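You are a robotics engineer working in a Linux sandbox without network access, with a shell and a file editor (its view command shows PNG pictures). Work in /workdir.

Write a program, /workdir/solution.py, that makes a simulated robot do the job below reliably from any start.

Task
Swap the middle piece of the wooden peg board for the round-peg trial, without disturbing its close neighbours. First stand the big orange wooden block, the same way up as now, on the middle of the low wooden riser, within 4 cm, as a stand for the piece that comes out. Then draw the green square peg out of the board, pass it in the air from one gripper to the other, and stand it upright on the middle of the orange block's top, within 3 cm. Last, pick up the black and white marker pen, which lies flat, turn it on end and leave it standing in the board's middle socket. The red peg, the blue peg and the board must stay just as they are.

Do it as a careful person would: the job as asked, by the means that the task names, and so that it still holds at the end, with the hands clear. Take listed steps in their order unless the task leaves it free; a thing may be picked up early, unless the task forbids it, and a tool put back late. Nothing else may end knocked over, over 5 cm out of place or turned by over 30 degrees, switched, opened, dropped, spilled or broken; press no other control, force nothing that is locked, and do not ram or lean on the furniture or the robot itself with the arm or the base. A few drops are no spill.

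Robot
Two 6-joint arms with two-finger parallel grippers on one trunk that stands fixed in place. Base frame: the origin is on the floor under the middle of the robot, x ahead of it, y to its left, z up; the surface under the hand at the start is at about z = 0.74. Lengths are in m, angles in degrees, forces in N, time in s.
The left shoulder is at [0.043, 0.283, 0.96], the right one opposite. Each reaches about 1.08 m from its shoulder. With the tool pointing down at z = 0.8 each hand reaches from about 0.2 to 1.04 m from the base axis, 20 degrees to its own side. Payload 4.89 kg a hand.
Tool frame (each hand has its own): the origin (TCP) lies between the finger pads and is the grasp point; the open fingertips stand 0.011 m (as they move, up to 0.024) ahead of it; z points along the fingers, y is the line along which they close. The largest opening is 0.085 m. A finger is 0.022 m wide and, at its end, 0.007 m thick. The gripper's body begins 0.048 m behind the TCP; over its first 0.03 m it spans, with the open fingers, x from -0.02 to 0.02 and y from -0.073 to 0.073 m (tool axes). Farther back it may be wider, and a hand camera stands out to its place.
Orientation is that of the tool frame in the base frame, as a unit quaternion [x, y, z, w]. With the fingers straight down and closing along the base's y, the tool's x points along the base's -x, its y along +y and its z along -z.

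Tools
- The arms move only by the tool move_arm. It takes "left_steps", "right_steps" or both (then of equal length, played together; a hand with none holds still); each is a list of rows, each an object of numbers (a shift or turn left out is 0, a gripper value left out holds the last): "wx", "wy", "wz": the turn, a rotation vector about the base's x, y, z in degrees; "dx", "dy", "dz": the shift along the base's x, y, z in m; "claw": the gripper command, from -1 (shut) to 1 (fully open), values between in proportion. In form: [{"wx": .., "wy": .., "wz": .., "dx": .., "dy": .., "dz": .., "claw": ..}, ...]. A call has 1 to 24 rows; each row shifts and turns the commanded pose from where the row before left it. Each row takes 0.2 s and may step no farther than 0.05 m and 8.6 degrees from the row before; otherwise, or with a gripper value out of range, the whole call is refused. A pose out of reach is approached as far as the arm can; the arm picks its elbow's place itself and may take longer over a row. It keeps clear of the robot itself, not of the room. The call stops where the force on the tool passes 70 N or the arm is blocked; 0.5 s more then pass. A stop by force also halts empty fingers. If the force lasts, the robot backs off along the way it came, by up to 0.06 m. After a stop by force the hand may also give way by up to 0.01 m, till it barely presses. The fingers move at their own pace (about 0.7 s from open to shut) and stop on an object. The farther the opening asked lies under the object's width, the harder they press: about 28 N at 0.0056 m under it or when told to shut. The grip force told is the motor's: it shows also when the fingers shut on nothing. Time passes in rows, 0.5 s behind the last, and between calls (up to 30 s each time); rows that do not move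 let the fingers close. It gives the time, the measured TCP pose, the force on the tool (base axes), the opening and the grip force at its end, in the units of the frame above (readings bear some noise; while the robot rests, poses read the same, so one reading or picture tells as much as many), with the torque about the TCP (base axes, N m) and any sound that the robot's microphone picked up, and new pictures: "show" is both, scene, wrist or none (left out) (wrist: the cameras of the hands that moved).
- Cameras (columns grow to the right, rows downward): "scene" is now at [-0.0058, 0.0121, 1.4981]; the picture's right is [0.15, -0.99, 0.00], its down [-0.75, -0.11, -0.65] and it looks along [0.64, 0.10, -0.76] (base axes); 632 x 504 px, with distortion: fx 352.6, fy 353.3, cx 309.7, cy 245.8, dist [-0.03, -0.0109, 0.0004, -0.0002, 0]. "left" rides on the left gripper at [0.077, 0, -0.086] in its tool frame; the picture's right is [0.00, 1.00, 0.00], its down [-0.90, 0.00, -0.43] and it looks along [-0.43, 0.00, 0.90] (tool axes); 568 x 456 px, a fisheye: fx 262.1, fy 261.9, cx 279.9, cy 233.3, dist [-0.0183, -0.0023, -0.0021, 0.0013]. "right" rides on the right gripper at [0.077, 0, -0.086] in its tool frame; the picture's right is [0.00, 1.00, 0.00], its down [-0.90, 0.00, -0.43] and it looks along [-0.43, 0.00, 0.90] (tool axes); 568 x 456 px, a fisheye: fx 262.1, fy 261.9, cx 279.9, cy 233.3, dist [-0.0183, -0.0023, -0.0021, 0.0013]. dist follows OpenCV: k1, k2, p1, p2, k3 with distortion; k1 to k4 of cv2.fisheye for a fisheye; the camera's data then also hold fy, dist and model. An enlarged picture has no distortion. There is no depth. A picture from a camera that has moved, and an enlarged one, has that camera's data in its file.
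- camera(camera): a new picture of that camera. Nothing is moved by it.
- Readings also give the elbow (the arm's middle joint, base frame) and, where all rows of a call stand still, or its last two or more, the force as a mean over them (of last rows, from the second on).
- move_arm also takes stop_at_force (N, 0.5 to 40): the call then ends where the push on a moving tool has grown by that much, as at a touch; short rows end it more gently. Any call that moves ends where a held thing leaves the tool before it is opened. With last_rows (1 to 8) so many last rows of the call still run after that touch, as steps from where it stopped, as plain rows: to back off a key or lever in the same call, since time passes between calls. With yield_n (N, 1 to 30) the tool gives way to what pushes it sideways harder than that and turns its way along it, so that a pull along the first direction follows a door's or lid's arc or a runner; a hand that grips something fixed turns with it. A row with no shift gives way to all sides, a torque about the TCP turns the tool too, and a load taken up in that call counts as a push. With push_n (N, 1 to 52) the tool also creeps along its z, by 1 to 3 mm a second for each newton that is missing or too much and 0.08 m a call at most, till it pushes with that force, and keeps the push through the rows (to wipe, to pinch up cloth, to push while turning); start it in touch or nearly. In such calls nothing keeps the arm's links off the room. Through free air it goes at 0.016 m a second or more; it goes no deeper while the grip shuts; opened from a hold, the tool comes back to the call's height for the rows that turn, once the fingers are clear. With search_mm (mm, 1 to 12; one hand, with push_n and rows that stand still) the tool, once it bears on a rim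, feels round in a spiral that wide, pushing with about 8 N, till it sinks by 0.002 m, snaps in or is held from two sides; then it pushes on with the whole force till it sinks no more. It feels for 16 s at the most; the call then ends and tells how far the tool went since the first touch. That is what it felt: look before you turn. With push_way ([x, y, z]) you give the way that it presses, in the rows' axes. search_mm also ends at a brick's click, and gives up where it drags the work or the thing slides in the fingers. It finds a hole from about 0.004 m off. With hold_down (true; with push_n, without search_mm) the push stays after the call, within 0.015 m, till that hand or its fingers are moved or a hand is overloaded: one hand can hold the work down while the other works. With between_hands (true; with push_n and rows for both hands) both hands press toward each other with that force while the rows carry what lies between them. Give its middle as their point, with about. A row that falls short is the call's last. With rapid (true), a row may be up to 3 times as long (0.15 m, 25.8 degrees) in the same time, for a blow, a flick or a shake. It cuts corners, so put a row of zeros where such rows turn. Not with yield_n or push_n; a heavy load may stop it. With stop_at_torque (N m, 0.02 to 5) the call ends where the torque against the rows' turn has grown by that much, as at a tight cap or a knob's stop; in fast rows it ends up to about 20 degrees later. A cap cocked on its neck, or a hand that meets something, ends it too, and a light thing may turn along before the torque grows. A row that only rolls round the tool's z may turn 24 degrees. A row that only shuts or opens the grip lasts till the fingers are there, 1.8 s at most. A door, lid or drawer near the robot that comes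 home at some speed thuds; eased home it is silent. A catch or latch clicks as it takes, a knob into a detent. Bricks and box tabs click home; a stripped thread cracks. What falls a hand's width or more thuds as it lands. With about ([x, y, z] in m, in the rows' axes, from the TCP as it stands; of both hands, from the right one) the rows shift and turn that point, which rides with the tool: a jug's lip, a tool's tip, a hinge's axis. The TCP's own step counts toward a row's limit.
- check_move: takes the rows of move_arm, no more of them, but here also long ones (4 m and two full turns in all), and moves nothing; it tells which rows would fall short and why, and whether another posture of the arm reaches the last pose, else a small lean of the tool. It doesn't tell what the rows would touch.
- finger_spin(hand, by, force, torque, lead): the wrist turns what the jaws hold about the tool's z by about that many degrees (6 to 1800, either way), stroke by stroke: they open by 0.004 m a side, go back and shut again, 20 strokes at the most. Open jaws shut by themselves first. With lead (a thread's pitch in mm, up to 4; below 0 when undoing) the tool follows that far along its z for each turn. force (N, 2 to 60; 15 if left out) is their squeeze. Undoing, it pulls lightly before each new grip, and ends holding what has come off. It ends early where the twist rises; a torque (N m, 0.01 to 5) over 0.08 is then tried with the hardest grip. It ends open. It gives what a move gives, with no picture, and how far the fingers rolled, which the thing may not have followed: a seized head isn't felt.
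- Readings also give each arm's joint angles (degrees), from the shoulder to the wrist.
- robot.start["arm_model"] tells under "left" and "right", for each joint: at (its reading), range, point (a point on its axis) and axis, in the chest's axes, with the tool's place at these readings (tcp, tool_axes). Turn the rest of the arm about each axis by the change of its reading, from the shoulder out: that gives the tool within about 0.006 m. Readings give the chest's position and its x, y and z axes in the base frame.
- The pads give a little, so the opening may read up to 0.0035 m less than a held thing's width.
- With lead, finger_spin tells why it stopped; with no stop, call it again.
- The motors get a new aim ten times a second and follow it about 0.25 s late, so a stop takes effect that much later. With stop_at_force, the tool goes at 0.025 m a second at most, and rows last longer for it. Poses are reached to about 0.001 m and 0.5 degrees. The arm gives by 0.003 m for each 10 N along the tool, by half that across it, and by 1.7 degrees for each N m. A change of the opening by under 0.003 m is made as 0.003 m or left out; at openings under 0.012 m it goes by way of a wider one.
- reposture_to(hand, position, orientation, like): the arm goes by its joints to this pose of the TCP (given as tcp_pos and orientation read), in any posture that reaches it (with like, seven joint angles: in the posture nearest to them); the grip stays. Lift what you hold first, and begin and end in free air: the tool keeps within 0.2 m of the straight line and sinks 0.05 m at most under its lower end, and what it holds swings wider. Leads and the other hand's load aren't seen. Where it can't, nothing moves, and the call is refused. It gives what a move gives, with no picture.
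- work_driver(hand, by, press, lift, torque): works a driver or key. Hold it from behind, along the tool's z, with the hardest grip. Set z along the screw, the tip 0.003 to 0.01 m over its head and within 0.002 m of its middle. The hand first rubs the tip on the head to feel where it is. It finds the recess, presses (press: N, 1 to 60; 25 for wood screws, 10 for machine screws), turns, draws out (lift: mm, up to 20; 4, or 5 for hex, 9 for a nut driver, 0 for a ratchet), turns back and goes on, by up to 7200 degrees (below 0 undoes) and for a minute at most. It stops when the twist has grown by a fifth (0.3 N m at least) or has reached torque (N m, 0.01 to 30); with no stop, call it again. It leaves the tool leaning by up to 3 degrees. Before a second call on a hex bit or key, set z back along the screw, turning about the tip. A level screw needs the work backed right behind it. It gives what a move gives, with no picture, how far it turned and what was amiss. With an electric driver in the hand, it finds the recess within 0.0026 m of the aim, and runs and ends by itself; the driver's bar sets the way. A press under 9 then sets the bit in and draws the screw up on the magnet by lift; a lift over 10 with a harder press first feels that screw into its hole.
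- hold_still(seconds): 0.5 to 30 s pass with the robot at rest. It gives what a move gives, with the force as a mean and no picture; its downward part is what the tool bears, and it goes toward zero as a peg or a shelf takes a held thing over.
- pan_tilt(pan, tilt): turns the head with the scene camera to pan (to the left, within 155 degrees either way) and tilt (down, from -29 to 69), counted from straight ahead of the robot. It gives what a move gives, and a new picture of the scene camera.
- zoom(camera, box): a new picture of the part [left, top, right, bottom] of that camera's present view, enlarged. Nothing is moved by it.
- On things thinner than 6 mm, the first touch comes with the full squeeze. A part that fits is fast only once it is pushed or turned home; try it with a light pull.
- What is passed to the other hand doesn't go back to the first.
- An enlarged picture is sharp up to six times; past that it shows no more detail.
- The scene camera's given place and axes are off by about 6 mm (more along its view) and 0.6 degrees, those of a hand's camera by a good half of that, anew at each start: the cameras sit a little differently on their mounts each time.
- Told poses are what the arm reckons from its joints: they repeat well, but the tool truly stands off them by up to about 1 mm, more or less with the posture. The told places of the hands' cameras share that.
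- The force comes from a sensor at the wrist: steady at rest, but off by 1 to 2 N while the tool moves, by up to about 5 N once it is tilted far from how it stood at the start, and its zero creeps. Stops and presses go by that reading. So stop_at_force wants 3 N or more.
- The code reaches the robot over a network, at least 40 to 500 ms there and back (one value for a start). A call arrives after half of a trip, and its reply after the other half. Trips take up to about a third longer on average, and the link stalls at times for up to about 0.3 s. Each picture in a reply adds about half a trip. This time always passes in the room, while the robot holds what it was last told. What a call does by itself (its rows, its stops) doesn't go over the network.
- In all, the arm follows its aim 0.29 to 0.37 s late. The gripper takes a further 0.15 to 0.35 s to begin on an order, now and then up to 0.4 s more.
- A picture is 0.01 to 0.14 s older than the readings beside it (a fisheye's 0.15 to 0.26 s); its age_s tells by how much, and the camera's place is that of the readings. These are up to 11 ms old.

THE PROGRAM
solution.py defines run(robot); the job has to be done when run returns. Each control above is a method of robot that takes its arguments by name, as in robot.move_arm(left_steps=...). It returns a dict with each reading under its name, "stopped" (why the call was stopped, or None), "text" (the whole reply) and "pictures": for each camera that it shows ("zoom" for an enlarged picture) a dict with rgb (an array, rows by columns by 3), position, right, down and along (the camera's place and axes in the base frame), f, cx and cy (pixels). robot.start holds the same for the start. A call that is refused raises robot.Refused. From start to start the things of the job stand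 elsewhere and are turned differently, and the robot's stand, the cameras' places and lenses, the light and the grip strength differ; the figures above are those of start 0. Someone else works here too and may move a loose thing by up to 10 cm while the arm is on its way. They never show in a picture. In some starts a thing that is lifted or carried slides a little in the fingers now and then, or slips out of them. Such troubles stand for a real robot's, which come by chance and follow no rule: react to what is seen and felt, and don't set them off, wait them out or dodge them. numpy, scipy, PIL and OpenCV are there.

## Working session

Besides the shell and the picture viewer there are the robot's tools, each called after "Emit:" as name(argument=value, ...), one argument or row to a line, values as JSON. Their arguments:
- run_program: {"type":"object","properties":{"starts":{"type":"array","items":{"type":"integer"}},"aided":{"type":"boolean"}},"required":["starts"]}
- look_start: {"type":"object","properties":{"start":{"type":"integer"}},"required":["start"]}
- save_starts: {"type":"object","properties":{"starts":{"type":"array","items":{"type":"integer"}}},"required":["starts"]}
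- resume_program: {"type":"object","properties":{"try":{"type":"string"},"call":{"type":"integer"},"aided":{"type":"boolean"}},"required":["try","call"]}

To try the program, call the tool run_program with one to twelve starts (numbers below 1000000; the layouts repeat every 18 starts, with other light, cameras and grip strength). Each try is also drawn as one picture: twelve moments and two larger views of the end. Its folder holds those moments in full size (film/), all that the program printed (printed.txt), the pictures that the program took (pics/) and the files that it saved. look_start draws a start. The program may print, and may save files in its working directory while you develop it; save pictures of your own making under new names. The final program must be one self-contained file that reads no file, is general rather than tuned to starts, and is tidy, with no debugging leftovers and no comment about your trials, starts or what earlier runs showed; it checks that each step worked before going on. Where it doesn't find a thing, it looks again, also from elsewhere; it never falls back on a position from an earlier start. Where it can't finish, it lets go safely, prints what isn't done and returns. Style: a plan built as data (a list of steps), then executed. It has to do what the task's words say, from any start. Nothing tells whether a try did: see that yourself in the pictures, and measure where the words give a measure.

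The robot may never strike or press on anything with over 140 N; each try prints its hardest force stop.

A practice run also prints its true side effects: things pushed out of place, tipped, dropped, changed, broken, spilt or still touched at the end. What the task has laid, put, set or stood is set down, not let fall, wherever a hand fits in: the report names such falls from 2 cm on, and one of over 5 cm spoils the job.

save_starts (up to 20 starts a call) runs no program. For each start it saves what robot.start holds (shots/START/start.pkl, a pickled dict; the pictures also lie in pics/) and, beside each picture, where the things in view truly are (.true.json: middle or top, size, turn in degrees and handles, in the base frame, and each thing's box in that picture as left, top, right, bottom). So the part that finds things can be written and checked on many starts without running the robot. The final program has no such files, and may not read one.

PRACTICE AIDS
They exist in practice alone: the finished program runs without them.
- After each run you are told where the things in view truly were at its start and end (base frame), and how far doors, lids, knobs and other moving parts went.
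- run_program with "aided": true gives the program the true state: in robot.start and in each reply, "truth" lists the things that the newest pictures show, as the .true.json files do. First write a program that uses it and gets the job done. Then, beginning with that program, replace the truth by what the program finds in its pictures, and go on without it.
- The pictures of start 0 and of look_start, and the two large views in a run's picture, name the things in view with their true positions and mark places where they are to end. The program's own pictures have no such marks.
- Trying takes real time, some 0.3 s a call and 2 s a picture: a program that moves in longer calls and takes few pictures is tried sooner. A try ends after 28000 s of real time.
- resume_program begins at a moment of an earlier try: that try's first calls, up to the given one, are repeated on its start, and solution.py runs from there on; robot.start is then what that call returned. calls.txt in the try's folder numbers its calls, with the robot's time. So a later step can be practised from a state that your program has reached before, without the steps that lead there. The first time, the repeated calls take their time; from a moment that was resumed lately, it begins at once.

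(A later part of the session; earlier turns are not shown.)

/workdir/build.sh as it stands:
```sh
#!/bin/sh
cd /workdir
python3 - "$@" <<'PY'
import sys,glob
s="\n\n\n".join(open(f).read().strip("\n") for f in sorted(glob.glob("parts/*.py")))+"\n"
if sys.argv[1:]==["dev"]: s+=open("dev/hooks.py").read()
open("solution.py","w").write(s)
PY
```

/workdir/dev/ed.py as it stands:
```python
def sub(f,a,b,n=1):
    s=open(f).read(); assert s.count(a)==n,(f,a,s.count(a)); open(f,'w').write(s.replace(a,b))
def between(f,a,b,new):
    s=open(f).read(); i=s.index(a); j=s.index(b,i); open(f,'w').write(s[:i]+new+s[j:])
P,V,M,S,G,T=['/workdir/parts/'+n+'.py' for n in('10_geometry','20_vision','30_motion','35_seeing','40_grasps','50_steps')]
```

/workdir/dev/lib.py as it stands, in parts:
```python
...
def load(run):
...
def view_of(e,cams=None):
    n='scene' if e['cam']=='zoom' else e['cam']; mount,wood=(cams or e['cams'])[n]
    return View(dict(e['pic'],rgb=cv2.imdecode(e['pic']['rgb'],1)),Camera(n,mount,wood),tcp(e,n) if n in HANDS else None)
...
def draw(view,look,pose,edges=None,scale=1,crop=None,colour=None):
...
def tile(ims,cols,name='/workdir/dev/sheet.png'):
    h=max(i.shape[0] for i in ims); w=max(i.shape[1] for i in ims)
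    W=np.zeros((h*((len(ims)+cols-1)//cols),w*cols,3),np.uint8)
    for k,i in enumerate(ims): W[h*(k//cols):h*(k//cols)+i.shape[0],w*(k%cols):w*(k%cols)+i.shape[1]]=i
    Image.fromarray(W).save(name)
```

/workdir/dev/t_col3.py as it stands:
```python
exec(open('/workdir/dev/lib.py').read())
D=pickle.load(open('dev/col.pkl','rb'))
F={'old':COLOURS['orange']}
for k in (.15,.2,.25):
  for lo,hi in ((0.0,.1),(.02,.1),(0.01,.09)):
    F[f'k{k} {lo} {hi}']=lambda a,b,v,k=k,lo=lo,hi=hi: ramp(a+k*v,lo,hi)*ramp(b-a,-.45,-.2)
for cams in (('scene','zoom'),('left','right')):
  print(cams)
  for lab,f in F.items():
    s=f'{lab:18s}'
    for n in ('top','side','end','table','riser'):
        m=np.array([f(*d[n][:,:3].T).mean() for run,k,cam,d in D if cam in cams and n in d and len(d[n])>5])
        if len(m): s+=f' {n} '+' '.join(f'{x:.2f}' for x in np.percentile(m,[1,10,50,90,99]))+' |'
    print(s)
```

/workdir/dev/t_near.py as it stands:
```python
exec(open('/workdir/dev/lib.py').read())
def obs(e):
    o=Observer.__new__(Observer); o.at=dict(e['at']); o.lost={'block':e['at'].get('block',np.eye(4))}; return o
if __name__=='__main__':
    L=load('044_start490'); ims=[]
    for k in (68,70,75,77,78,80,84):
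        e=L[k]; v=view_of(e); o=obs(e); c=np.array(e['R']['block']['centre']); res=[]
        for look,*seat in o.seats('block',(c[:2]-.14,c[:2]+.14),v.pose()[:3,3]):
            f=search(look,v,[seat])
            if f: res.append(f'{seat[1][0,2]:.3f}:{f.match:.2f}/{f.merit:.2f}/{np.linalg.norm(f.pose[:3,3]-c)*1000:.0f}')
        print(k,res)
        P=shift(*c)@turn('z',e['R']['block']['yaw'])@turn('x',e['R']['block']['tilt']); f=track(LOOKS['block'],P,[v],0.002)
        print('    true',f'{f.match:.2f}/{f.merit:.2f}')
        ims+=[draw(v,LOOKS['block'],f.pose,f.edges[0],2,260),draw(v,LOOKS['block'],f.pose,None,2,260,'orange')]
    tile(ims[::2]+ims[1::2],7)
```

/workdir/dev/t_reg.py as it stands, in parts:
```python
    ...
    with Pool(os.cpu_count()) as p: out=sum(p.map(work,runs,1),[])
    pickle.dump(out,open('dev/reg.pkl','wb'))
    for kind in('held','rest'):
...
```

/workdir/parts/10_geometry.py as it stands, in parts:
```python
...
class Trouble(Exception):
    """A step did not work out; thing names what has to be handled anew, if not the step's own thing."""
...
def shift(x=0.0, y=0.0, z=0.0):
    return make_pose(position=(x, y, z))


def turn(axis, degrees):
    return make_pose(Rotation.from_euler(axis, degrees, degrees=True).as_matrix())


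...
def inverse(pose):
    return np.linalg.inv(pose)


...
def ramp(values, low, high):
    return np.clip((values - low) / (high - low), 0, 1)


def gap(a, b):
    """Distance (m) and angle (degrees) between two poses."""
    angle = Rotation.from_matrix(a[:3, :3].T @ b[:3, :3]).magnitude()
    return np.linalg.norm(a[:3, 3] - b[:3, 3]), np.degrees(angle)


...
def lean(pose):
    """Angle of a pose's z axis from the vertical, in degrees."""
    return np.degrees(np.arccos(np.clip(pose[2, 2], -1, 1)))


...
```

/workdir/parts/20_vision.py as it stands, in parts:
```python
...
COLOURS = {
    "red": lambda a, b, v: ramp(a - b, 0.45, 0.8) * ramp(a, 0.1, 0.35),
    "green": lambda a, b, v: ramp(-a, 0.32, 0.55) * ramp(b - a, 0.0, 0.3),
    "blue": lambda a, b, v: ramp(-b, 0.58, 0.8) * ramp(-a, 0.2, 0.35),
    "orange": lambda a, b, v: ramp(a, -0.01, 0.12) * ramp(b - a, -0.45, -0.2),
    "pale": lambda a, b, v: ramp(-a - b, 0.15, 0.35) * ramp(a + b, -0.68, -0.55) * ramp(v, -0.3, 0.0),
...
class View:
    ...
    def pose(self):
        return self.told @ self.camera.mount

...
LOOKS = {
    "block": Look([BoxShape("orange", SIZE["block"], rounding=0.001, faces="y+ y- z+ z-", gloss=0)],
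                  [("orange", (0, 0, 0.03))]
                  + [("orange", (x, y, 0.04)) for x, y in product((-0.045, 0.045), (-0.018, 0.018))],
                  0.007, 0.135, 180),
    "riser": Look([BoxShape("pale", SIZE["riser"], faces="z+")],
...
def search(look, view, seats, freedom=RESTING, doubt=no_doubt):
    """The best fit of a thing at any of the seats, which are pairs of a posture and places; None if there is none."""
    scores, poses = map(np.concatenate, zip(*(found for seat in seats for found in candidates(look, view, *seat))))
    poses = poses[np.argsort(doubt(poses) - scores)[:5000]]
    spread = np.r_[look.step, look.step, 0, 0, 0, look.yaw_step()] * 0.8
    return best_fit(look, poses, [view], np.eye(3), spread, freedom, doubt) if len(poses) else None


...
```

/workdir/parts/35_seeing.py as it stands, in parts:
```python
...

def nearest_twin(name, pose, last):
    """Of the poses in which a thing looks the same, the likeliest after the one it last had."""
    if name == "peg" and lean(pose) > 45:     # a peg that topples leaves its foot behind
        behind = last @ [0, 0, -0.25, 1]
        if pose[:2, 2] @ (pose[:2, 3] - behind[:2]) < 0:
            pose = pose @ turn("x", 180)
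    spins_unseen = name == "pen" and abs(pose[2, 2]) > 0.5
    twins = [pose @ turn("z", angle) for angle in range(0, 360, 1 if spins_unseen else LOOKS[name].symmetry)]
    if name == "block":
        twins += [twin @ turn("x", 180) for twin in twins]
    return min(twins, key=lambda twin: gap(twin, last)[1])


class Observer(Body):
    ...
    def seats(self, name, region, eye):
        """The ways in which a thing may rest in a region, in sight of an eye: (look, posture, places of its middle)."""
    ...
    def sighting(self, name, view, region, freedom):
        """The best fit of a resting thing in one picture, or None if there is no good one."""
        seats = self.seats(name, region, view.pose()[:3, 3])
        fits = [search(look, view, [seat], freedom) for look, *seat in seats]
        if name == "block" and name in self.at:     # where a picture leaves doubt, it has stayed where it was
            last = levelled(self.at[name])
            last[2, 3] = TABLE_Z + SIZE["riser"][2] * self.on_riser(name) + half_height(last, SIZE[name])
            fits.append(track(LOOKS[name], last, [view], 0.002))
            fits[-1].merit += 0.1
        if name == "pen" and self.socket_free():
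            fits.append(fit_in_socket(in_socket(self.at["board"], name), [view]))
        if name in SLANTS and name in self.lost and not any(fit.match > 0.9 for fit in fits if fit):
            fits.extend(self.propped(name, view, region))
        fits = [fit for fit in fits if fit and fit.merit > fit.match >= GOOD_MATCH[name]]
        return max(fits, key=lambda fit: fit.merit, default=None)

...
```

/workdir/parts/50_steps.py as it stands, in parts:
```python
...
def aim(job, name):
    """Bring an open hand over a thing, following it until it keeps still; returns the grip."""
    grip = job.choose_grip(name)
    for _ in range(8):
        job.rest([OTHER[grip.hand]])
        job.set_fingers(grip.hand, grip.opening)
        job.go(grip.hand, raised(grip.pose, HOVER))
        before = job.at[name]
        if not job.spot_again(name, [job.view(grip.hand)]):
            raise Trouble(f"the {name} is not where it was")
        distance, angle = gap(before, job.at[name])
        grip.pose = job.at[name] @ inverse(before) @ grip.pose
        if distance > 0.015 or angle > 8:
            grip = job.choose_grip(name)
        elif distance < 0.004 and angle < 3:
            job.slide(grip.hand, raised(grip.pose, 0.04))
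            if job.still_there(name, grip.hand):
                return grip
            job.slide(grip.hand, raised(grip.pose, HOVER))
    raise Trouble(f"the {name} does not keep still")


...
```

```bash
cd /workdir; cat > dev/t_reg2.py <<'E'
exec(open('/workdir/dev/lib.py').read())
F={'old':lambda a,b,v: ramp(a,-0.01,0.12)*ramp(b-a,-0.45,-0.2),'new':lambda a,b,v: ramp(a+.2*v,.01,.09)*ramp(b-a,-.45,-.2)}
rows=[[],[],[]]
for run,k in (('018_start458',35),('038_start480',72),('044_start488',32),('024_start466',81),('024_start463',60)):
    e=load(run)[k]; v=view_of(e); t=e['R']['block']; P=shift(*t['centre'])@turn('z',t['yaw'])@turn('x',90 if 45<t['tilt']<135 else 0)
    print(run,k,e['tag'],v.camera.wood,t)
    rows[0].append(draw(v,LOOKS['block'],P,None,1,300))
    for r,f in zip(rows[1:],F.values()):
        COLOURS['orange']=f; v.maps={}; r.append(draw(v,LOOKS['block'],P,None,1,300,'orange'))
tile(sum(rows,[]),5)
E
rm dev/sheet.png; python3 dev/t_reg2.py | cut -c1-200
```

```text
018_start458 35 put/carry/check_grip [0.29 0.55 4.99] {'name': 'wooden block', 'centre': [0.485, 0.183, 0.827], 'size': [0.135, 0.055, 0.093], 'yaw': 35.0, 'tilt': 1, 'foot_top_z': [0.779, 0.874]}
038_start480 72 put/carry/check_grip [0.25 0.5  4.79] {'name': 'wooden block', 'centre': [0.406, 0.164, 0.817], 'size': [0.135, 0.055, 0.093], 'yaw': 36.0, 'tilt': 0, 'foot_top_z': [0.771, 0.864]}
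044_start488 32 pick/find/find [0.26 0.55 4.86] {'name': 'wooden block', 'centre': [0.269, -0.111, 0.786], 'size': [0.135, 0.055, 0.093], 'yaw': 78.0, 'tilt': 180, 'foot_top_z': [0.74, 0.833]}
024_start466 81 put [0.26 0.53 4.88] {'name': 'wooden block', 'centre': [0.947, -0.136, 0.859], 'size': [0.135, 0.055, 0.093], 'yaw': -140.0, 'tilt': 0, 'foot_top_z': [0.813, 0.906]}
024_start463 60 put [0.3  0.5  4.98] {'name': 'wooden block', 'centre': [0.997, -0.096, 0.859], 'size': [0.135, 0.055, 0.093], 'yaw': -130.0, 'tilt': 0, 'foot_top_z': [0.813, 0.906]}
```

View /workdir/dev/sheet.png

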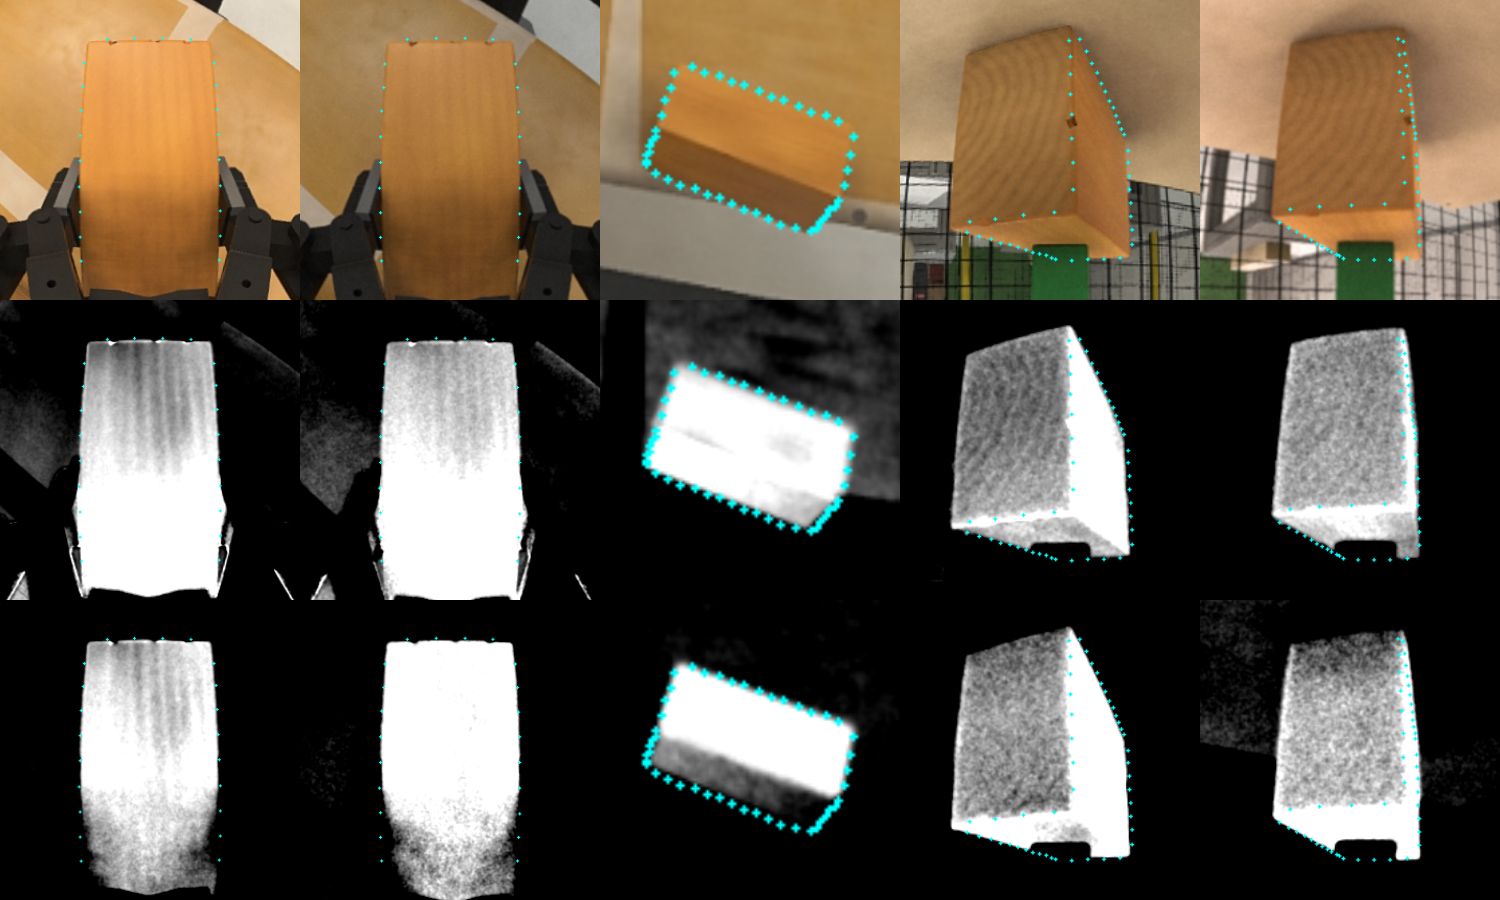

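```bash
cd /workdir; python3 - <<'E'
s=open('dev/t_col3.py').read()
s=s.replace("""for k in (.15,.2,.25):
  for lo,hi in ((0.0,.1),(.02,.1),(0.01,.09)):
    F[f'k{k} {lo} {hi}']=lambda a,b,v,k=k,lo=lo,hi=hi: ramp(a+k*v,lo,hi)*ramp(b-a,-.45,-.2)""","""for k,c in ((.2,-.3),(.2,-.4),(.25,-.3),(.25,-.4)):
  for lo,hi in ((0.0,.09),(0.01,.09)):
    F[f'k{k} {c} {lo} {hi}']=lambda a,b,v,k=k,lo=lo,hi=hi,c=c: ramp(a+k*np.maximum(v,c),lo,hi)*ramp(b-a,-.45,-.2)""")
open('dev/t_col3.py','w').write(s)
E
python3 dev/t_col3.py | cut -c1-190
```

```text
('scene', 'zoom')
old                top 0.30 0.68 0.94 0.99 1.00 | side 0.95 1.00 1.00 1.00 1.00 | end 0.02 0.18 0.35 0.61 0.95 | table 0.00 0.18 0.30 0.44 0.56 | riser 0.82 0.86 0.94 0.98 1.00 |
k0.2 -0.3 0.0 0.09 top 0.42 0.98 1.00 1.00 1.00 | side 0.76 1.00 1.00 1.00 1.00 | end 0.00 0.00 0.01 0.20 0.66 | table 0.00 0.00 0.05 0.21 0.35 | riser 0.43 0.49 0.68 0.80 0.92 |
k0.2 -0.3 0.01 0.09 top 0.35 0.97 1.00 1.00 1.00 | side 0.73 1.00 1.00 1.00 1.00 | end 0.00 0.00 0.00 0.11 0.62 | table 0.00 0.00 0.02 0.14 0.29 | riser 0.36 0.44 0.64 0.78 0.91 |
k0.2 -0.4 0.0 0.09 top 0.42 0.98 1.00 1.00 1.00 | side 0.58 0.98 1.00 1.00 1.00 | end 0.00 0.00 0.01 0.15 0.53 | table 0.00 0.00 0.05 0.20 0.34 | riser 0.24 0.29 0.49 0.64 0.86 |
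k0.2 -0.4 0.01 0.09 top 0.35 0.97 1.00 1.00 1.00 | side 0.53 0.98 1.00 1.00 1.00 | end 0.00 0.00 0.00 0.08 0.47 | table 0.00 0.00 0.01 0.14 0.28 | riser 0.18 0.23 0.43 0.59 0.84 |
k0.25 -0.3 0.0 0.09 top 0.45 0.99 1.00 1.00 1.00 | side 0.61 0.98 1.00 1.00 1.00 | end 0.00 0.00 0.00 0.09 0.50 | table 0.00 0.00 0.03 0.16 0.27 | riser 0.27 0.34 0.52 0.67 0.84 |
k0.25 -0.3 0.01 0.09 top 0.38 0.99 1.00 1.00 1.00 | side 0.56 0.98 1.00 1.00 1.00 | end 0.00 0.00 0.00 0.03 0.44 | table 0.00 0.00 0.01 0.10 0.20 | riser 0.21 0.27 0.46 0.63 0.81 |
k0.25 -0.4 0.0 0.09 top 0.45 0.99 1.00 1.00 1.00 | side 0.37 0.92 1.00 1.00 1.00 | end 0.00 0.00 0.00 0.08 0.35 | table 0.00 0.00 0.02 0.15 0.26 | riser 0.09 0.13 0.28 0.43 0.74 |
k0.25 -0.4 0.01 0.09 top 0.38 0.99 1.00 1.00 1.00 | side 0.30 0.91 1.00 1.00 1.00 | end 0.00 0.00 0.00 0.03 0.27 | table 0.00 0.00 0.01 0.09 0.19 | riser 0.05 0.08 0.21 0.36 0.72 |
('left', 'right')
old                top 0.36 0.85 0.95 0.99 1.00 | side 0.95 0.96 1.00 1.00 1.00 | end 0.03 0.36 0.61 0.76 0.86 | table 0.02 0.08 0.17 0.32 0.49 |
k0.2 -0.3 0.0 0.09 top 0.54 1.00 1.00 1.00 1.00 | side 0.93 0.95 1.00 1.00 1.00 | end 0.00 0.01 0.16 0.35 0.47 | table 0.00 0.00 0.03 0.09 0.19 |
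k0.2 -0.3 0.01 0.09 top 0.53 1.00 1.00 1.00 1.00 | side 0.92 0.94 1.00 1.00 1.00 | end 0.00 0.00 0.08 0.27 0.40 | table 0.00 0.00 0.01 0.05 0.14 |
k0.2 -0.4 0.0 0.09 top 0.53 1.00 1.00 1.00 1.00 | side 0.92 0.94 1.00 1.00 1.00 | end 0.00 0.00 0.03 0.26 0.31 | table 0.00 0.00 0.02 0.09 0.15 |
k0.2 -0.4 0.01 0.09 top 0.53 1.00 1.00 1.00 1.00 | side 0.91 0.94 1.00 1.00 1.00 | end 0.00 0.00 0.01 0.18 0.23 | table 0.00 0.00 0.00 0.04 0.08 |
k0.25 -0.3 0.0 0.09 top 0.54 0.99 1.00 1.00 1.00 | side 0.92 0.94 1.00 1.00 1.00 | end 0.00 0.00 0.04 0.21 0.30 | table 0.00 0.00 0.01 0.06 0.12 |
k0.25 -0.3 0.01 0.09 top 0.53 0.99 1.00 1.00 1.00 | side 0.92 0.94 1.00 1.00 1.00 | end 0.00 0.00 0.01 0.13 0.21 | table 0.00 0.00 0.00 0.02 0.09 |
k0.25 -0.4 0.0 0.09 top 0.54 0.99 1.00 1.00 1.00 | side 0.91 0.93 1.00 1.00 1.00 | end 0.00 0.00 0.00 0.08 0.18 | table 0.00 0.00 0.01 0.05 0.11 |
k0.25 -0.4 0.01 0.09 top 0.53 0.99 1.00 1.00 1.00 | side 0.91 0.93 1.00 1.00 1.00 | end 0.00 0.00 0.00 0.03 0.11 | table 0.00 0.00 0.00 0.02 0.06 |
```

```bash
cd /workdir; python3 - <<'E'
exec(open('dev/ed.py').read())
sub(V,'''"orange": lambda a, b, v: ramp(a, -0.01, 0.12) * ramp(b - a, -0.45, -0.2),''','''"orange": lambda a, b, v: ramp(a + 0.2 * np.maximum(v, -0.4), 0.0, 0.09) * ramp(b - a, -0.45, -0.2),''')
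s=open('dev/t_reg.py').read()
s=s.replace("F={'old':lambda a,b,v: ramp(a,-0.01,0.12)*ramp(b-a,-0.45,-0.2),'new':lambda a,b,v: ramp(a+.2*v,.01,.09)*ramp(b-a,-.45,-.2)}","F={'new':COLOURS['orange']}")
s=s.replace("dev/reg.pkl","dev/reg2.pkl")
open('dev/t_reg.py','w').write(s)
E
time timeout 560 python3 dev/t_reg.py 2>&1 | tail -30; python3 dev/t_near.py
```

```text
held ('left', 'right') new 97 err [1.3 2.3 2.8] bad 0 match [0.42 0.49 0.63] margin [0.87 1.01 1.23]
rest ('scene',) new 110 err [1.7 3.9 5.3] bad 0 match [0.77 0.88 0.98] margin [0.4  0.48 0.77]
rest ('zoom',) new 105 err [1.3 2.8 3.5] bad 0 match [0.68 0.8  0.96] margin [0.58 0.68 0.94]
rest ('left', 'right') new 113 err [ 1.   4.4 57.5] bad 8 match [0.47 0.75 1.  ] margin [0.01 0.48 0.96]
('rest', '018_start447', np.int64(65), 'left') {'new': [32.95, 0.59, 1.12, 1.03]}
('rest', '018_start460', np.int64(62), 'right') {'new': [19.51, 0.41, 0.9, 0.84]}
('rest', '018_start461', np.int64(82), 'left') {'new': [103.52, 0.8, 1.59, 1.18]}
('rest', '018_start462', np.int64(36), 'right') {'new': [27.23, 0.57, 1.1, 1.1]}
('rest', '024_start463', np.int64(71), 'left') {'new': [65.26, 0.8, 1.59, 1.17]}
('rest', '024_start463', np.int64(60), 'right') {'new': [30.77, 0.65, 1.2, 1.2]}
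('rest', '024_start466', np.int64(81), 'right') {'new': [13.06, 0.43, 0.98, 0.95]}
('rest', '024_start469', np.int64(60), 'right') {'new': [168.27, 0.44, 0.88, 0.88]}
68 ['0.786:0.48/0.86/26', '0.767:1.00/1.72/2', '0.807:0.44/0.73/46']
    true 1.00/1.71
70 ['0.786:0.44/0.88/27', '0.767:0.98/1.85/2', '0.807:0.28/0.58/50']
    true 0.98/1.85
75 ['0.786:0.84/1.30/3', '0.767:0.50/0.82/50', '0.807:0.53/0.88/34']
    true 0.84/1.29
77 ['0.786:0.83/1.21/4', '0.767:0.57/0.84/67', '0.807:0.51/0.79/32']
    true 0.83/1.19
78 ['0.786:0.92/1.60/1', '0.767:0.41/0.87/27', '0.807:0.39/0.79/30']
    true 0.91/1.60
80 ['0.786:0.81/1.45/1', '0.767:0.25/0.60/72', '0.807:0.39/0.80/30']
    true 0.87/1.51
84 ['0.786:0.83/1.34/1', '0.767:0.50/0.89/28', '0.807:0.81/1.45/27']
    true 0.83/1.33
real	3m49.389s
user	7m11.956s
sys	0m9.030s
```

```bash
cd /workdir; cat > dev/t_84.py <<'E'
exec(open('/workdir/dev/t_near.py').read().split("if __name__")[0])
ims=[]
for run,k in (('044_start490',84),('018_start462',36)):
    e=load(run)[k]; v=view_of(e); o=obs(e); c=np.array(e['R']['block']['centre']); print(e['tag'],e['R']['block'])
    for look,*seat in o.seats('block',(c[:2]-.14,c[:2]+.14),v.pose()[:3,3]):
        f=search(look,v,[seat])
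        if f and f.match>.5: print(seat[1][0,2],f.match,f.merit); ims+=[draw(v,look,f.pose,f.edges[0],1)]; last=f
    ims+=[draw(v,look,last.pose,None,1,None,'orange')]
tile(ims,3)
E
rm dev/sheet.png; python3 dev/t_84.py
```

```text
pick/find/find {'name': 'wooden block', 'centre': [0.686, -0.233, 0.786], 'size': [0.135, 0.055, 0.093], 'yaw': -63.0, 'tilt': 0, 'foot_top_z': [0.74, 0.833]}
0.7865 0.8333333333333334 1.341206471125285
0.8075 0.8125 1.4516803622245789
pick/find {'name': 'wooden block', 'centre': [0.693, -0.007, 0.786], 'size': [0.135, 0.055, 0.093], 'yaw': 91.0, 'tilt': 0, 'foot_top_z': [0.74, 0.833]}
0.7865 0.666254423558712 1.107814612487952
0.7675 0.5725299934856594 1.0983929256908596
```

View /workdir/dev/sheet.png

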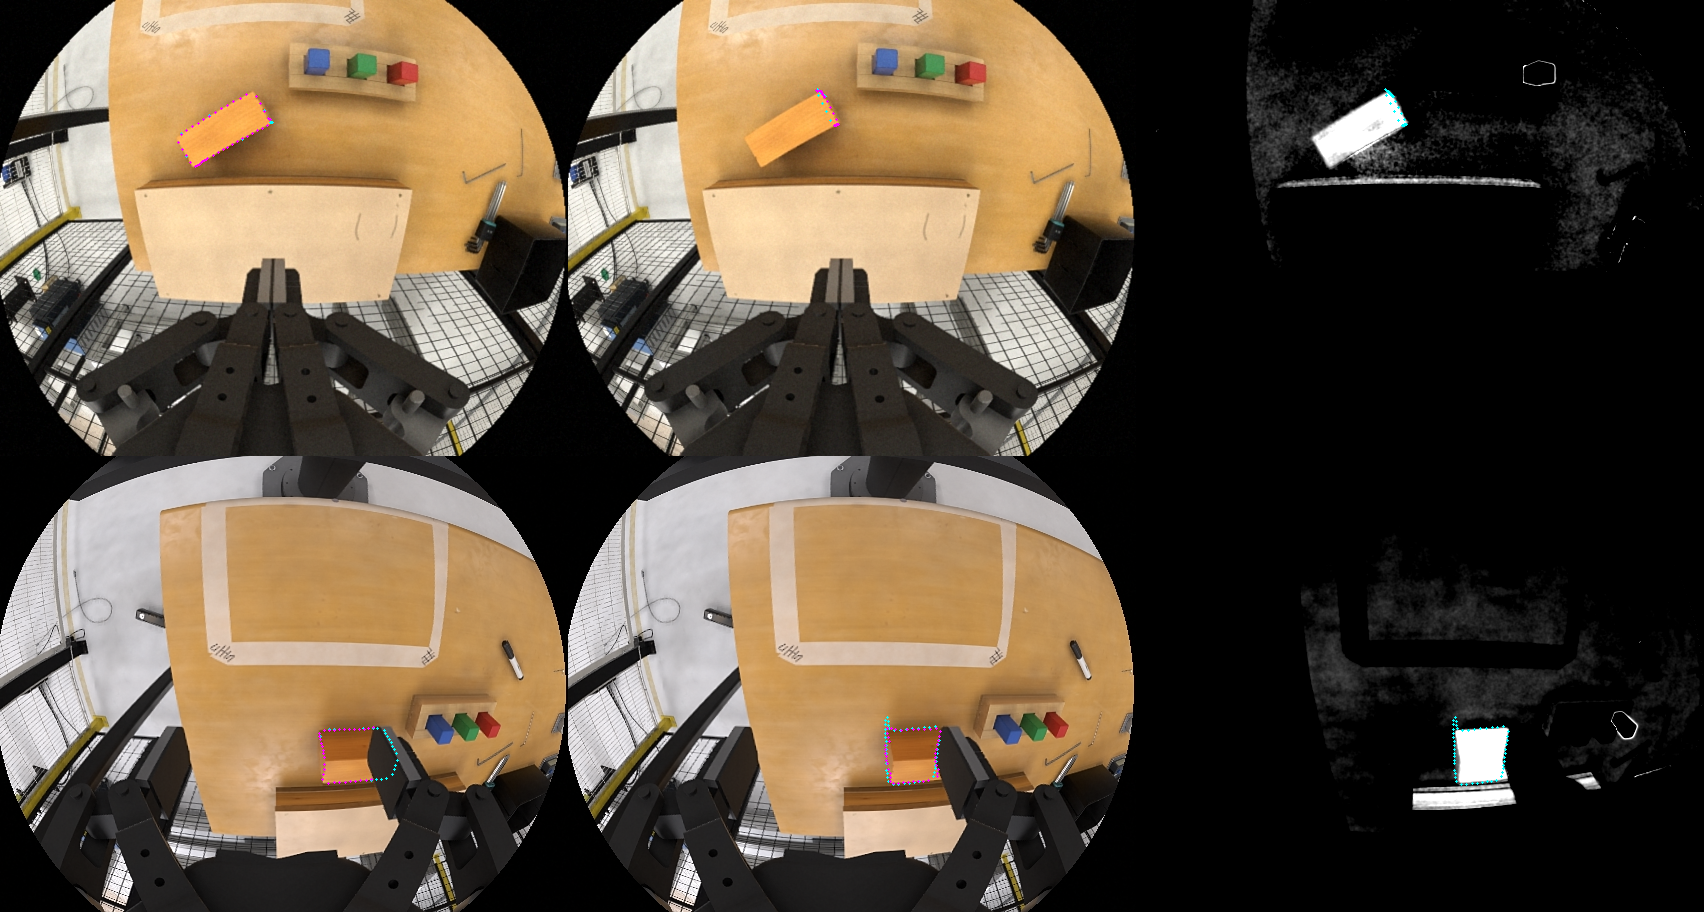

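```bash
cd /workdir; cp -r parts dev/parts_v13; python3 - <<'E'
exec(open('dev/ed.py').read())
sub(S,'''        fits = [search(look, view, [seat], freedom) for look, *seat in seats]
''','''        fits = [search(look, view, [seat], freedom, on_end if name == "block" else no_doubt) for look, *seat in seats]
''')
sub(S,'''def nearest_twin(''','''def on_end(blocks):
    """What counts against poses of the block: on end it shows so little colour that any orange edge would do."""
    return 0.12 * (np.abs(blocks[:, 2, 0]) > 0.7)


def nearest_twin(''')
sub(T,'''        distance, angle = gap(before, job.at[name])
        grip.pose''','''        if name == "block" and lean(inverse(before) @ job.at[name] if False else job.at[name] @ inverse(before)) > 45:
            raise Trouble("the block does not lie as it seemed to")
        distance, angle = gap(before, job.at[name])
        grip.pose''')
sub(T,"lean(inverse(before) @ job.at[name] if False else job.at[name] @ inverse(before))","lean(job.at[name] @ inverse(before))")
E
grep -n "def lean" -A4 parts/10_geometry.py; cat parts/30_motion.py; cat dev/x_topple.txt; cat dev/ev.sh
```

```text
89:def lean(pose):
90-    """Angle of a pose's z axis from the vertical, in degrees."""
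91-    return np.degrees(np.arccos(np.clip(pose[2, 2], -1, 1)))
92-
93-
# ---------------------------------------------------------------- moving the arms

WIDE = 0.085
CLEARANCE = 0.03        # how high a hand and its load pass over what is below them
PACE = {"block": 0.005, "peg": 0.02, "pen": 0.02, None: 0.04}      # the length of a row, by what is carried
HAZARDS = {"red": 0.2, "blue": 0.2, "riser": 0.04}     # what a load is kept away from, and how much so
REST = {"left": tool_pose((0.45, 0.58, 1.10)), "right": tool_pose((0.39, -0.50, 1.10))}


def calls_along(path, pace, gentle=True):
    """Split a path into move_arm calls: lists of poses one row apart, each call eased in and out."""
    moves = np.linalg.norm(np.diff(path[:, :3, 3], axis=0), axis=1)
    turns = Rotation.from_matrix(path[1:, :3, :3] @ np.swapaxes(path[:-1, :3, :3], 1, 2)).as_rotvec()
    effort = np.r_[0, np.cumsum(np.maximum(moves / pace, np.linalg.norm(turns, axis=1) / min(0.12, 4 * pace)) + 1e-9)]
    calls = int(np.ceil(effort[-1] / 20))
    count = int(np.ceil(effort[-1] / calls))
    speeds = np.r_[0.3, 0.7, np.ones(count - 1), 0.7, 0.3] if gentle and count > 1 else np.ones(count)
    for call in range(calls):
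        marks = (call + np.cumsum(speeds) / speeds.sum()) * effort[-1] / calls
        index = np.clip(np.searchsorted(effort, marks) - 1, 0, len(moves) - 1)
        share = ((marks - effort[index]) / (effort[index + 1] - effort[index]))[:, None]
        poses = path[index].copy()
        poses[:, :3, 3] += share * (path[index + 1, :3, 3] - path[index, :3, 3])
        poses[:, :3, :3] = Rotation.from_rotvec(share * turns[index]).as_matrix() @ poses[:, :3, :3]
        yield poses


def rows_through(start, poses):
    rows = []
    for last, pose in zip([start, *poses], poses):
        spin = Rotation.from_matrix(pose[:3, :3] @ last[:3, :3].T).as_rotvec(degrees=True)
        rows.append(dict(zip(("dx", "dy", "dz", "wx", "wy", "wz"), map(float, np.r_[pose[:3, 3] - last[:3, 3], spin]))))
    return rows


class Body:
    """The robot, with what is known of the things around it and in its hands."""

    def __init__(self, robot):
        self.robot = robot
        self.reading = dict(robot.start)
        self.arms = {hand: Arm(hand, robot.start) for hand in HANDS}
        self.at = {}        # name -> pose of a thing that stands or lies somewhere
        self.held = {}      # hand -> (name, pose of the thing in the tool frame)
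        self.lost = {}      # name -> pose in which a thing slipped out of the fingers
        self.walls = []     # (pose, size) of the rooms that the arms keep out of
        self.moved = False  # whether an arm may still be settling

    def call(self, control, **arguments):
        try:
            reply = getattr(self.robot, control)(**arguments)
        except self.robot.Refused as refusal:
            raise Trouble(f"{control} was refused: {refusal}") from None
        self.reading.update(reply)
        return reply

    def tcp(self, hand):
        rotation = Rotation.from_quat(self.reading[hand + "_orientation"]).as_matrix()
        return make_pose(rotation, self.reading[hand + "_tcp_pos"])

    def opening(self, hand):
        return self.reading[hand + "_gripper_width"]

    def holder(self, name):
        return next((hand for hand, (held, _) in self.held.items() if held == name), None)

    def where(self, name):
        hand = self.holder(name)
        return self.tcp(hand) @ self.held[hand][1] if hand else self.at[name]

    def room_around(self, points):
        """How far points are from the nearest thing, seen from above."""
        return np.min([beside(points, pose, size_of(name)) for name, pose in self.at.items()], 0)

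    def load(self, hand):
        """Balls over what a hand holds, in its tool frame."""
        name, inside = self.held[hand]
        return placed(inside[None], box_balls(size_of(name)))[0]

    def arm_balls(self, hand, tcp):
        """Balls over a whole arm with its gripper, at the given tool pose."""
        gripper = placed(tcp[None], hand_balls(self.opening(hand)))
        return np.concatenate([*self.arms[hand].link_balls(tcp[None]), gripper], 1)

    def space(self, hand, opening=None, touching=(), alone=False):
        """The room of one arm. The things in touching are no obstacles; if alone, the other arm will have made way."""
        other = OTHER[hand]
        boxes = [(pose, size_of(name)) for name, pose in self.at.items() if name not in touching]
        other_arm = self.arm_balls(other, REST[other] if alone else self.tcp(other))
        if other in self.held and not alone:
            other_arm = np.hstack([other_arm, placed(self.tcp(other)[None], self.load(other))])
        space = Space(self.arms[hand], self.opening(hand) if opening is None else opening, boxes, self.walls, other_arm)
        if hand in self.held and self.held[hand][0] not in touching:
            space.load = self.load(hand)
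            space.hazards = [(weight, self.at[name], size_of(name)) for name, weight in HAZARDS.items()]
        return space

    def settle(self):
        if self.moved:
            self.moved = False
            self.call("hold_still", seconds=0.5)
            self.check_hold()

    def check_hold(self, earlier=()):
        """Notice a lost load; earlier tells where a moving hand was a moment ago."""
        for hand, (name, inside) in list(self.held.items()):
            if self.opening(hand) < size_of(name).min() * 0.6:
                del self.held[hand]
                self.lost[name] = dict(earlier).get(hand, self.tcp(hand)) @ inside
                raise Trouble(f"the {name} slipped out of the {hand} hand")

    def move(self, hand, rows, **options):
        self.moved = True
        return self.call("move_arm", **{hand + "_steps": rows}, **options)["stopped"]

    def follow(self, hand, path, pace, guard=None):
        """Play a path; returns True if a block, or a touch harder than the guard (N), ended it."""
        options = {"stop_at_force": guard} if guard else {}
        for poses in calls_along(path, pace, gentle=not guard):
            stopped = self.move(hand, rows_through(self.tcp(hand), poses), **options)
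            earlier = poses[max(self.progress(hand, poses) - 4, 0)]
            if stopped or gap(self.tcp(hand), poses[-1])[0] > 0.004:
                self.call("hold_still", seconds=0.5)
            self.check_hold({hand: earlier})
            if stopped:
                return True
            distance, angle = gap(self.tcp(hand), poses[-1])
            if distance > 0.005 or angle > 2.5:
                raise Trouble(f"the {hand} arm fell short of its path")
        return False

    def progress(self, hand, poses):
        """The index of the pose that the tool is nearest to."""
        return int(np.argmin(np.linalg.norm((poses - self.tcp(hand))[:, :3] * [0.1, 0.1, 0.1, 1], axis=(1, 2))))

    def slide(self, hand, goal, pace=0.015, guard=None):
        """Move the tool straight to a pose; returns True if it felt the touch that it was guarded for."""
        stopped = self.follow(hand, straight(self.tcp(hand), goal), pace, guard)
        if stopped and not guard:
            raise Trouble(f"the {hand} arm was stopped")
        return stopped

    def travel(self, hand, path, pace=None):
        """Follow a route. If something unseen is in the way, back off and keep clear of that spot from then on."""
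        if self.follow(hand, path, pace or PACE[self.held[hand][0] if hand in self.held else None]):
            self.walls.append((shift(*self.tcp(hand)[:3, 3]), np.array([0.02, 0.02, 0.2])))
            back = path[:self.progress(hand, path) + 1][:-14:-1]
            self.follow(hand, np.array([self.tcp(hand), *back]), 0.015)
            raise Trouble(f"the {hand} arm met something in its way")

    def in_reach(self, hand, path):
        samples = path[np.linspace(0, len(path) - 1, min(len(path), 25)).astype(int)[1:]]
        rows = rows_through(self.tcp(hand), samples)
        return "would fall short" not in self.call("check_move", **{hand + "_steps": rows})["text"]

    def route(self, hand, goal):
        """A free path for the tool to a pose; the other arm makes way if it has to."""
        for path in islice(self.space(hand).routes(self.tcp(hand), goal, CLEARANCE), 12):
            if self.in_reach(hand, path):
                return path
        other = OTHER[hand]
        if goal is REST[hand] or other in self.held or gap(self.tcp(other), REST[other])[0] < 0.02:
            raise Trouble(f"the {hand} arm has no free route")
        self.go(other, REST[other])
        return self.route(hand, goal)

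    def go(self, hand, goal):
        distance, angle = gap(self.tcp(hand), goal)
        if distance > 0.003 or angle > 1:
            self.travel(hand, self.route(hand, goal))

    def rest(self, hands=HANDS):
        """Take the empty hands out of the way and out of the scene camera's view."""
        for hand in sorted(hands, key=lambda hand: -self.tcp(hand)[2, 3]):
            if hand not in self.held:
                self.go(hand, REST[hand])

    def set_fingers(self, hand, opening):
        self.move(hand, [{"claw": float(np.clip(2 * opening / WIDE - 1, -1, 1))}])

    def grasp(self, hand, name):
        """Shut the fingers on a thing; True if they stop at its width."""
        self.set_fingers(hand, 0)
        self.settle()
        if abs(self.opening(hand) - size_of(name).min() + 0.001) > 0.0045:
            return False
        inside = inverse(self.tcp(hand)) @ self.where(name)
        inside[1, 3] = 0.0
        self.held[hand] = (name, inside)
        self.at.pop(name, None)
        return True

    def release(self, hand, opening):
        name, inside = self.held.pop(hand)
        if not self.holder(name):
            self.at[name] = self.tcp(hand) @ inside
        self.set_fingers(hand, opening)



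PLAN=PLAN[:4]
MOST_SETBACKS=9
FAKES=[None]
_tell=Observer.tell_top
_find=Observer.find
def find(self,name,*a):
    _find(self,name,*a)
    if name=="block" and FAKES[0] is None:
        self.lost["block"]=self.at["block"]; FAKES[0]=1+int(self.at["block"][1,3]<-0.03); print("fakes",FAKES)
Observer.find=find
def tell_top(self,views):
    if FAKES[0]:
        FAKES[0]-=1
        if lean(self.at["block"])<45: self.at["block"]=self.at["block"]@turn("x",180)
        print("FAKED")
    else:
        if self.random.random()<.5: self.at["block"]=self.at["block"]@turn("x",180)
        _tell(self,views)
Observer.tell_top=tell_top
#!/bin/sh
# events only
for d in "$@"; do echo "=== $d"; grep -v '^\s*$' runs/$d/printed.txt | grep -E 'TRUE|^[a-zA-Z]|False m|left the tool|CHECK|Trace|Error' | grep -v 'left the tool' | cut -c1-150; done
```

```bash
cd /workdir; ./build.sh dev; cat dev/x_topple.txt >> solution.py; python3 -c "import ast;ast.parse(open('solution.py').read())"
```

```text
(no output)
```

Emit:
run_program(
  starts=[490,491,492,493],
  aided=true,
)

```text
start 490: the program ran to its end; ended at 369 s after 218 calls; force stops 0; side effects: none; picture: runs/045_start490/film.png
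truly, at the start (base frame, m): wooden block middle [0.301, -0.088, 0.786], turned 48.0 degrees; wooden riser top [0.896, -0.163, 0.813], turned -90.0 degrees; green square peg middle [0.58, -0.025, 0.794], turned -90.0 degrees; marker pen middle [0.281, 0.228, 0.749], turned -155.0 degrees; middle peg socket top [0.58, -0.025, 0.752], turned -90.0 degrees; red square peg middle [0.58, 0.045, 0.794], turned -90.0 degrees; blue square peg middle [0.58, -0.095, 0.794], turned -90.0 degrees; loose 5 mm hex key middle [0.725, 0.321, 0.742], turned -65.0 degrees; peg board middle [0.58, -0.025, 0.761], turned -90.0 degrees; dark hex key middle [0.666, 0.453, 0.741], turned 15.0 degrees; 4 mm hex key middle [0.828, 0.343, 0.749], turned -101.0 degrees; 6 mm hex key middle [0.832, 0.344, 0.749], turned -101.0 degrees; 7 mm hex key middle [0.836, 0.35, 0.746], turned -101.0 degrees; hex key holder middle [0.874, 0.36, 0.755], turned -101.0 degrees; 8 mm hex key middle [0.843, 0.361, 0.747], turned -101.0 degrees; wooden riser middle [0.896, -0.163, 0.776], turned -90.0 degrees
truly, at the end (base frame, m): wooden block middle [0.893, -0.161, 0.859], turned -100.0 degrees; wooden riser top [0.896, -0.163, 0.813], turned -90.0 degrees; green square peg middle [0.58, -0.025, 0.794], turned -90.0 degrees; marker pen middle [0.281, 0.228, 0.749], turned -155.0 degrees; middle peg socket top [0.58, -0.025, 0.752], turned -90.0 degrees; red square peg middle [0.58, 0.045, 0.794], turned -90.0 degrees; blue square peg middle [0.58, -0.095, 0.794], turned -90.0 degrees; wooden riser middle [0.896, -0.163, 0.776], turned -90.0 degrees; thin hex key middle [0.475, 0.54, 0.741], turned 97.0 degrees; peg board middle [0.58, -0.025, 0.761], turned -90.0 degrees; dark hex key middle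 [0.666, 0.453, 0.741], turned 15.0 degrees
truly, parts that move: socket screw turns from 0 (shut) to 270 (open) degrees: 0 at the start, 0 to 0 on the way, 0 at the end

start 491: the program ran to its end; ended at 376 s after 195 calls; force stops 0; side effects: none; picture: runs/045_start491/film.png
truly, at the start (base frame, m): wooden block middle [0.316, -0.05, 0.786], turned 57.0 degrees; wooden riser top [0.815, -0.138, 0.813], turned -90.0 degrees; green square peg middle [0.499, 0.0, 0.794], turned -90.0 degrees; marker pen middle [0.369, 0.351, 0.749], turned -110.0 degrees; middle peg socket top [0.499, 0.0, 0.752], turned -90.0 degrees; red square peg middle [0.499, 0.07, 0.794], turned -90.0 degrees; blue square peg middle [0.499, -0.07, 0.794], turned -90.0 degrees; loose 5 mm hex key middle [0.725, 0.421, 0.742], turned -65.0 degrees; 4 mm hex key middle [0.828, 0.443, 0.749], turned -101.0 degrees; dark hex key middle [0.666, 0.553, 0.741], turned 15.0 degrees; 6 mm hex key middle [0.832, 0.444, 0.749], turned -101.0 degrees; 7 mm hex key middle [0.836, 0.45, 0.746], turned -101.0 degrees; hex key holder middle [0.874, 0.46, 0.755], turned -101.0 degrees; 8 mm hex key middle [0.843, 0.461, 0.747], turned -101.0 degrees; peg board middle [0.499, 0.0, 0.761], turned -90.0 degrees
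truly, at the end (base frame, m): wooden block middle [0.816, -0.138, 0.859], turned 10.0 degrees; green square peg middle [0.499, 0.0, 0.794], turned -90.0 degrees; marker pen middle [0.369, 0.351, 0.749], turned -110.0 degrees; middle peg socket top [0.499, 0.0, 0.752], turned -90.0 degrees; red square peg middle [0.499, 0.07, 0.794], turned -90.0 degrees; blue square peg middle [0.499, -0.07, 0.794], turned -90.0 degrees; wooden riser middle [0.815, -0.138, 0.776], turned -90.0 degrees; thin hex key middle [0.475, 0.64, 0.741], turned 97.0 degrees; peg board middle [0.499, 0.0, 0.761], turned -90.0 degrees; dark hex key middle [0.666, 0.553, 0.741], turned 15.0 degrees

start 492: the program ran to its end; ended at 423 s after 217 calls; force stops 0; side effects: none; picture: runs/045_start492/film.png
truly, at the start (base frame, m): wooden block middle [0.354, -0.042, 0.786], turned 61.0 degrees; wooden riser top [0.946, -0.168, 0.813], turned -90.0 degrees; green square peg middle [0.63, -0.03, 0.794], turned -90.0 degrees; marker pen middle [0.425, 0.209, 0.749], turned 125.0 degrees; middle peg socket top [0.63, -0.03, 0.752], turned -90.0 degrees; red square peg middle [0.63, 0.04, 0.794], turned -90.0 degrees; blue square peg middle [0.63, -0.1, 0.794], turned -90.0 degrees; peg board middle [0.63, -0.03, 0.761], turned -90.0 degrees; loose 5 mm hex key middle [0.775, 0.321, 0.742], turned -65.0 degrees
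truly, at the end (base frame, m): wooden block middle [0.945, -0.166, 0.859], turned 50.0 degrees; wooden riser top [0.946, -0.168, 0.813], turned -90.0 degrees; green square peg middle [0.63, -0.03, 0.794], turned -90.0 degrees; marker pen middle [0.425, 0.209, 0.749], turned 125.0 degrees; middle peg socket top [0.63, -0.03, 0.752], turned -90.0 degrees; red square peg middle [0.63, 0.04, 0.794], turned -90.0 degrees; blue square peg middle [0.63, -0.1, 0.794], turned -90.0 degrees; wooden riser middle [0.946, -0.168, 0.776], turned -90.0 degrees; peg board middle [0.63, -0.03, 0.761], turned -90.0 degrees
truly, parts that move: socket screw turns from 0 (shut) to 270 (open) degrees: 0 at the start, 0 to 0 on the way, 0 at the end

start 493: the program ran to its end; ended at 440 s after 239 calls; force stops 0; side effects: none; picture: runs/045_start493/film.png
truly, at the start (base frame, m): wooden block middle [0.439, 0.232, 0.786], turned 13.0 degrees; wooden riser top [0.996, 0.04, 0.813], turned -90.0 degrees; green square peg middle [0.68, 0.179, 0.794], turned -90.0 degrees; marker pen middle [0.409, 0.489, 0.749], turned 159.0 degrees; middle peg socket top [0.68, 0.179, 0.752], turned -90.0 degrees; red square peg middle [0.68, 0.249, 0.794], turned -90.0 degrees; blue square peg middle [0.68, 0.109, 0.794], turned -90.0 degrees; thin hex key middle [0.575, 0.64, 0.741], turned 97.0 degrees; dark hex key middle [0.766, 0.553, 0.741], turned 15.0 degrees; peg board middle [0.68, 0.179, 0.761], turned -90.0 degrees; loose 5 mm hex key middle [0.825, 0.421, 0.742], turned -65.0 degrees
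truly, at the end (base frame, m): wooden block middle [0.992, 0.04, 0.859], turned 130.0 degrees; wooden riser top [0.996, 0.04, 0.813], turned -90.0 degrees; green square peg middle [0.68, 0.179, 0.794], turned -90.0 degrees; marker pen middle [0.409, 0.489, 0.749], turned 159.0 degrees; middle peg socket top [0.68, 0.179, 0.752], turned -90.0 degrees; red square peg middle [0.68, 0.249, 0.794], turned -90.0 degrees; blue square peg middle [0.68, 0.109, 0.794], turned -90.0 degrees; wooden riser middle [0.996, 0.04, 0.776], turned -90.0 degrees; peg board middle [0.68, 0.179, 0.761], turned -90.0 degrees
```

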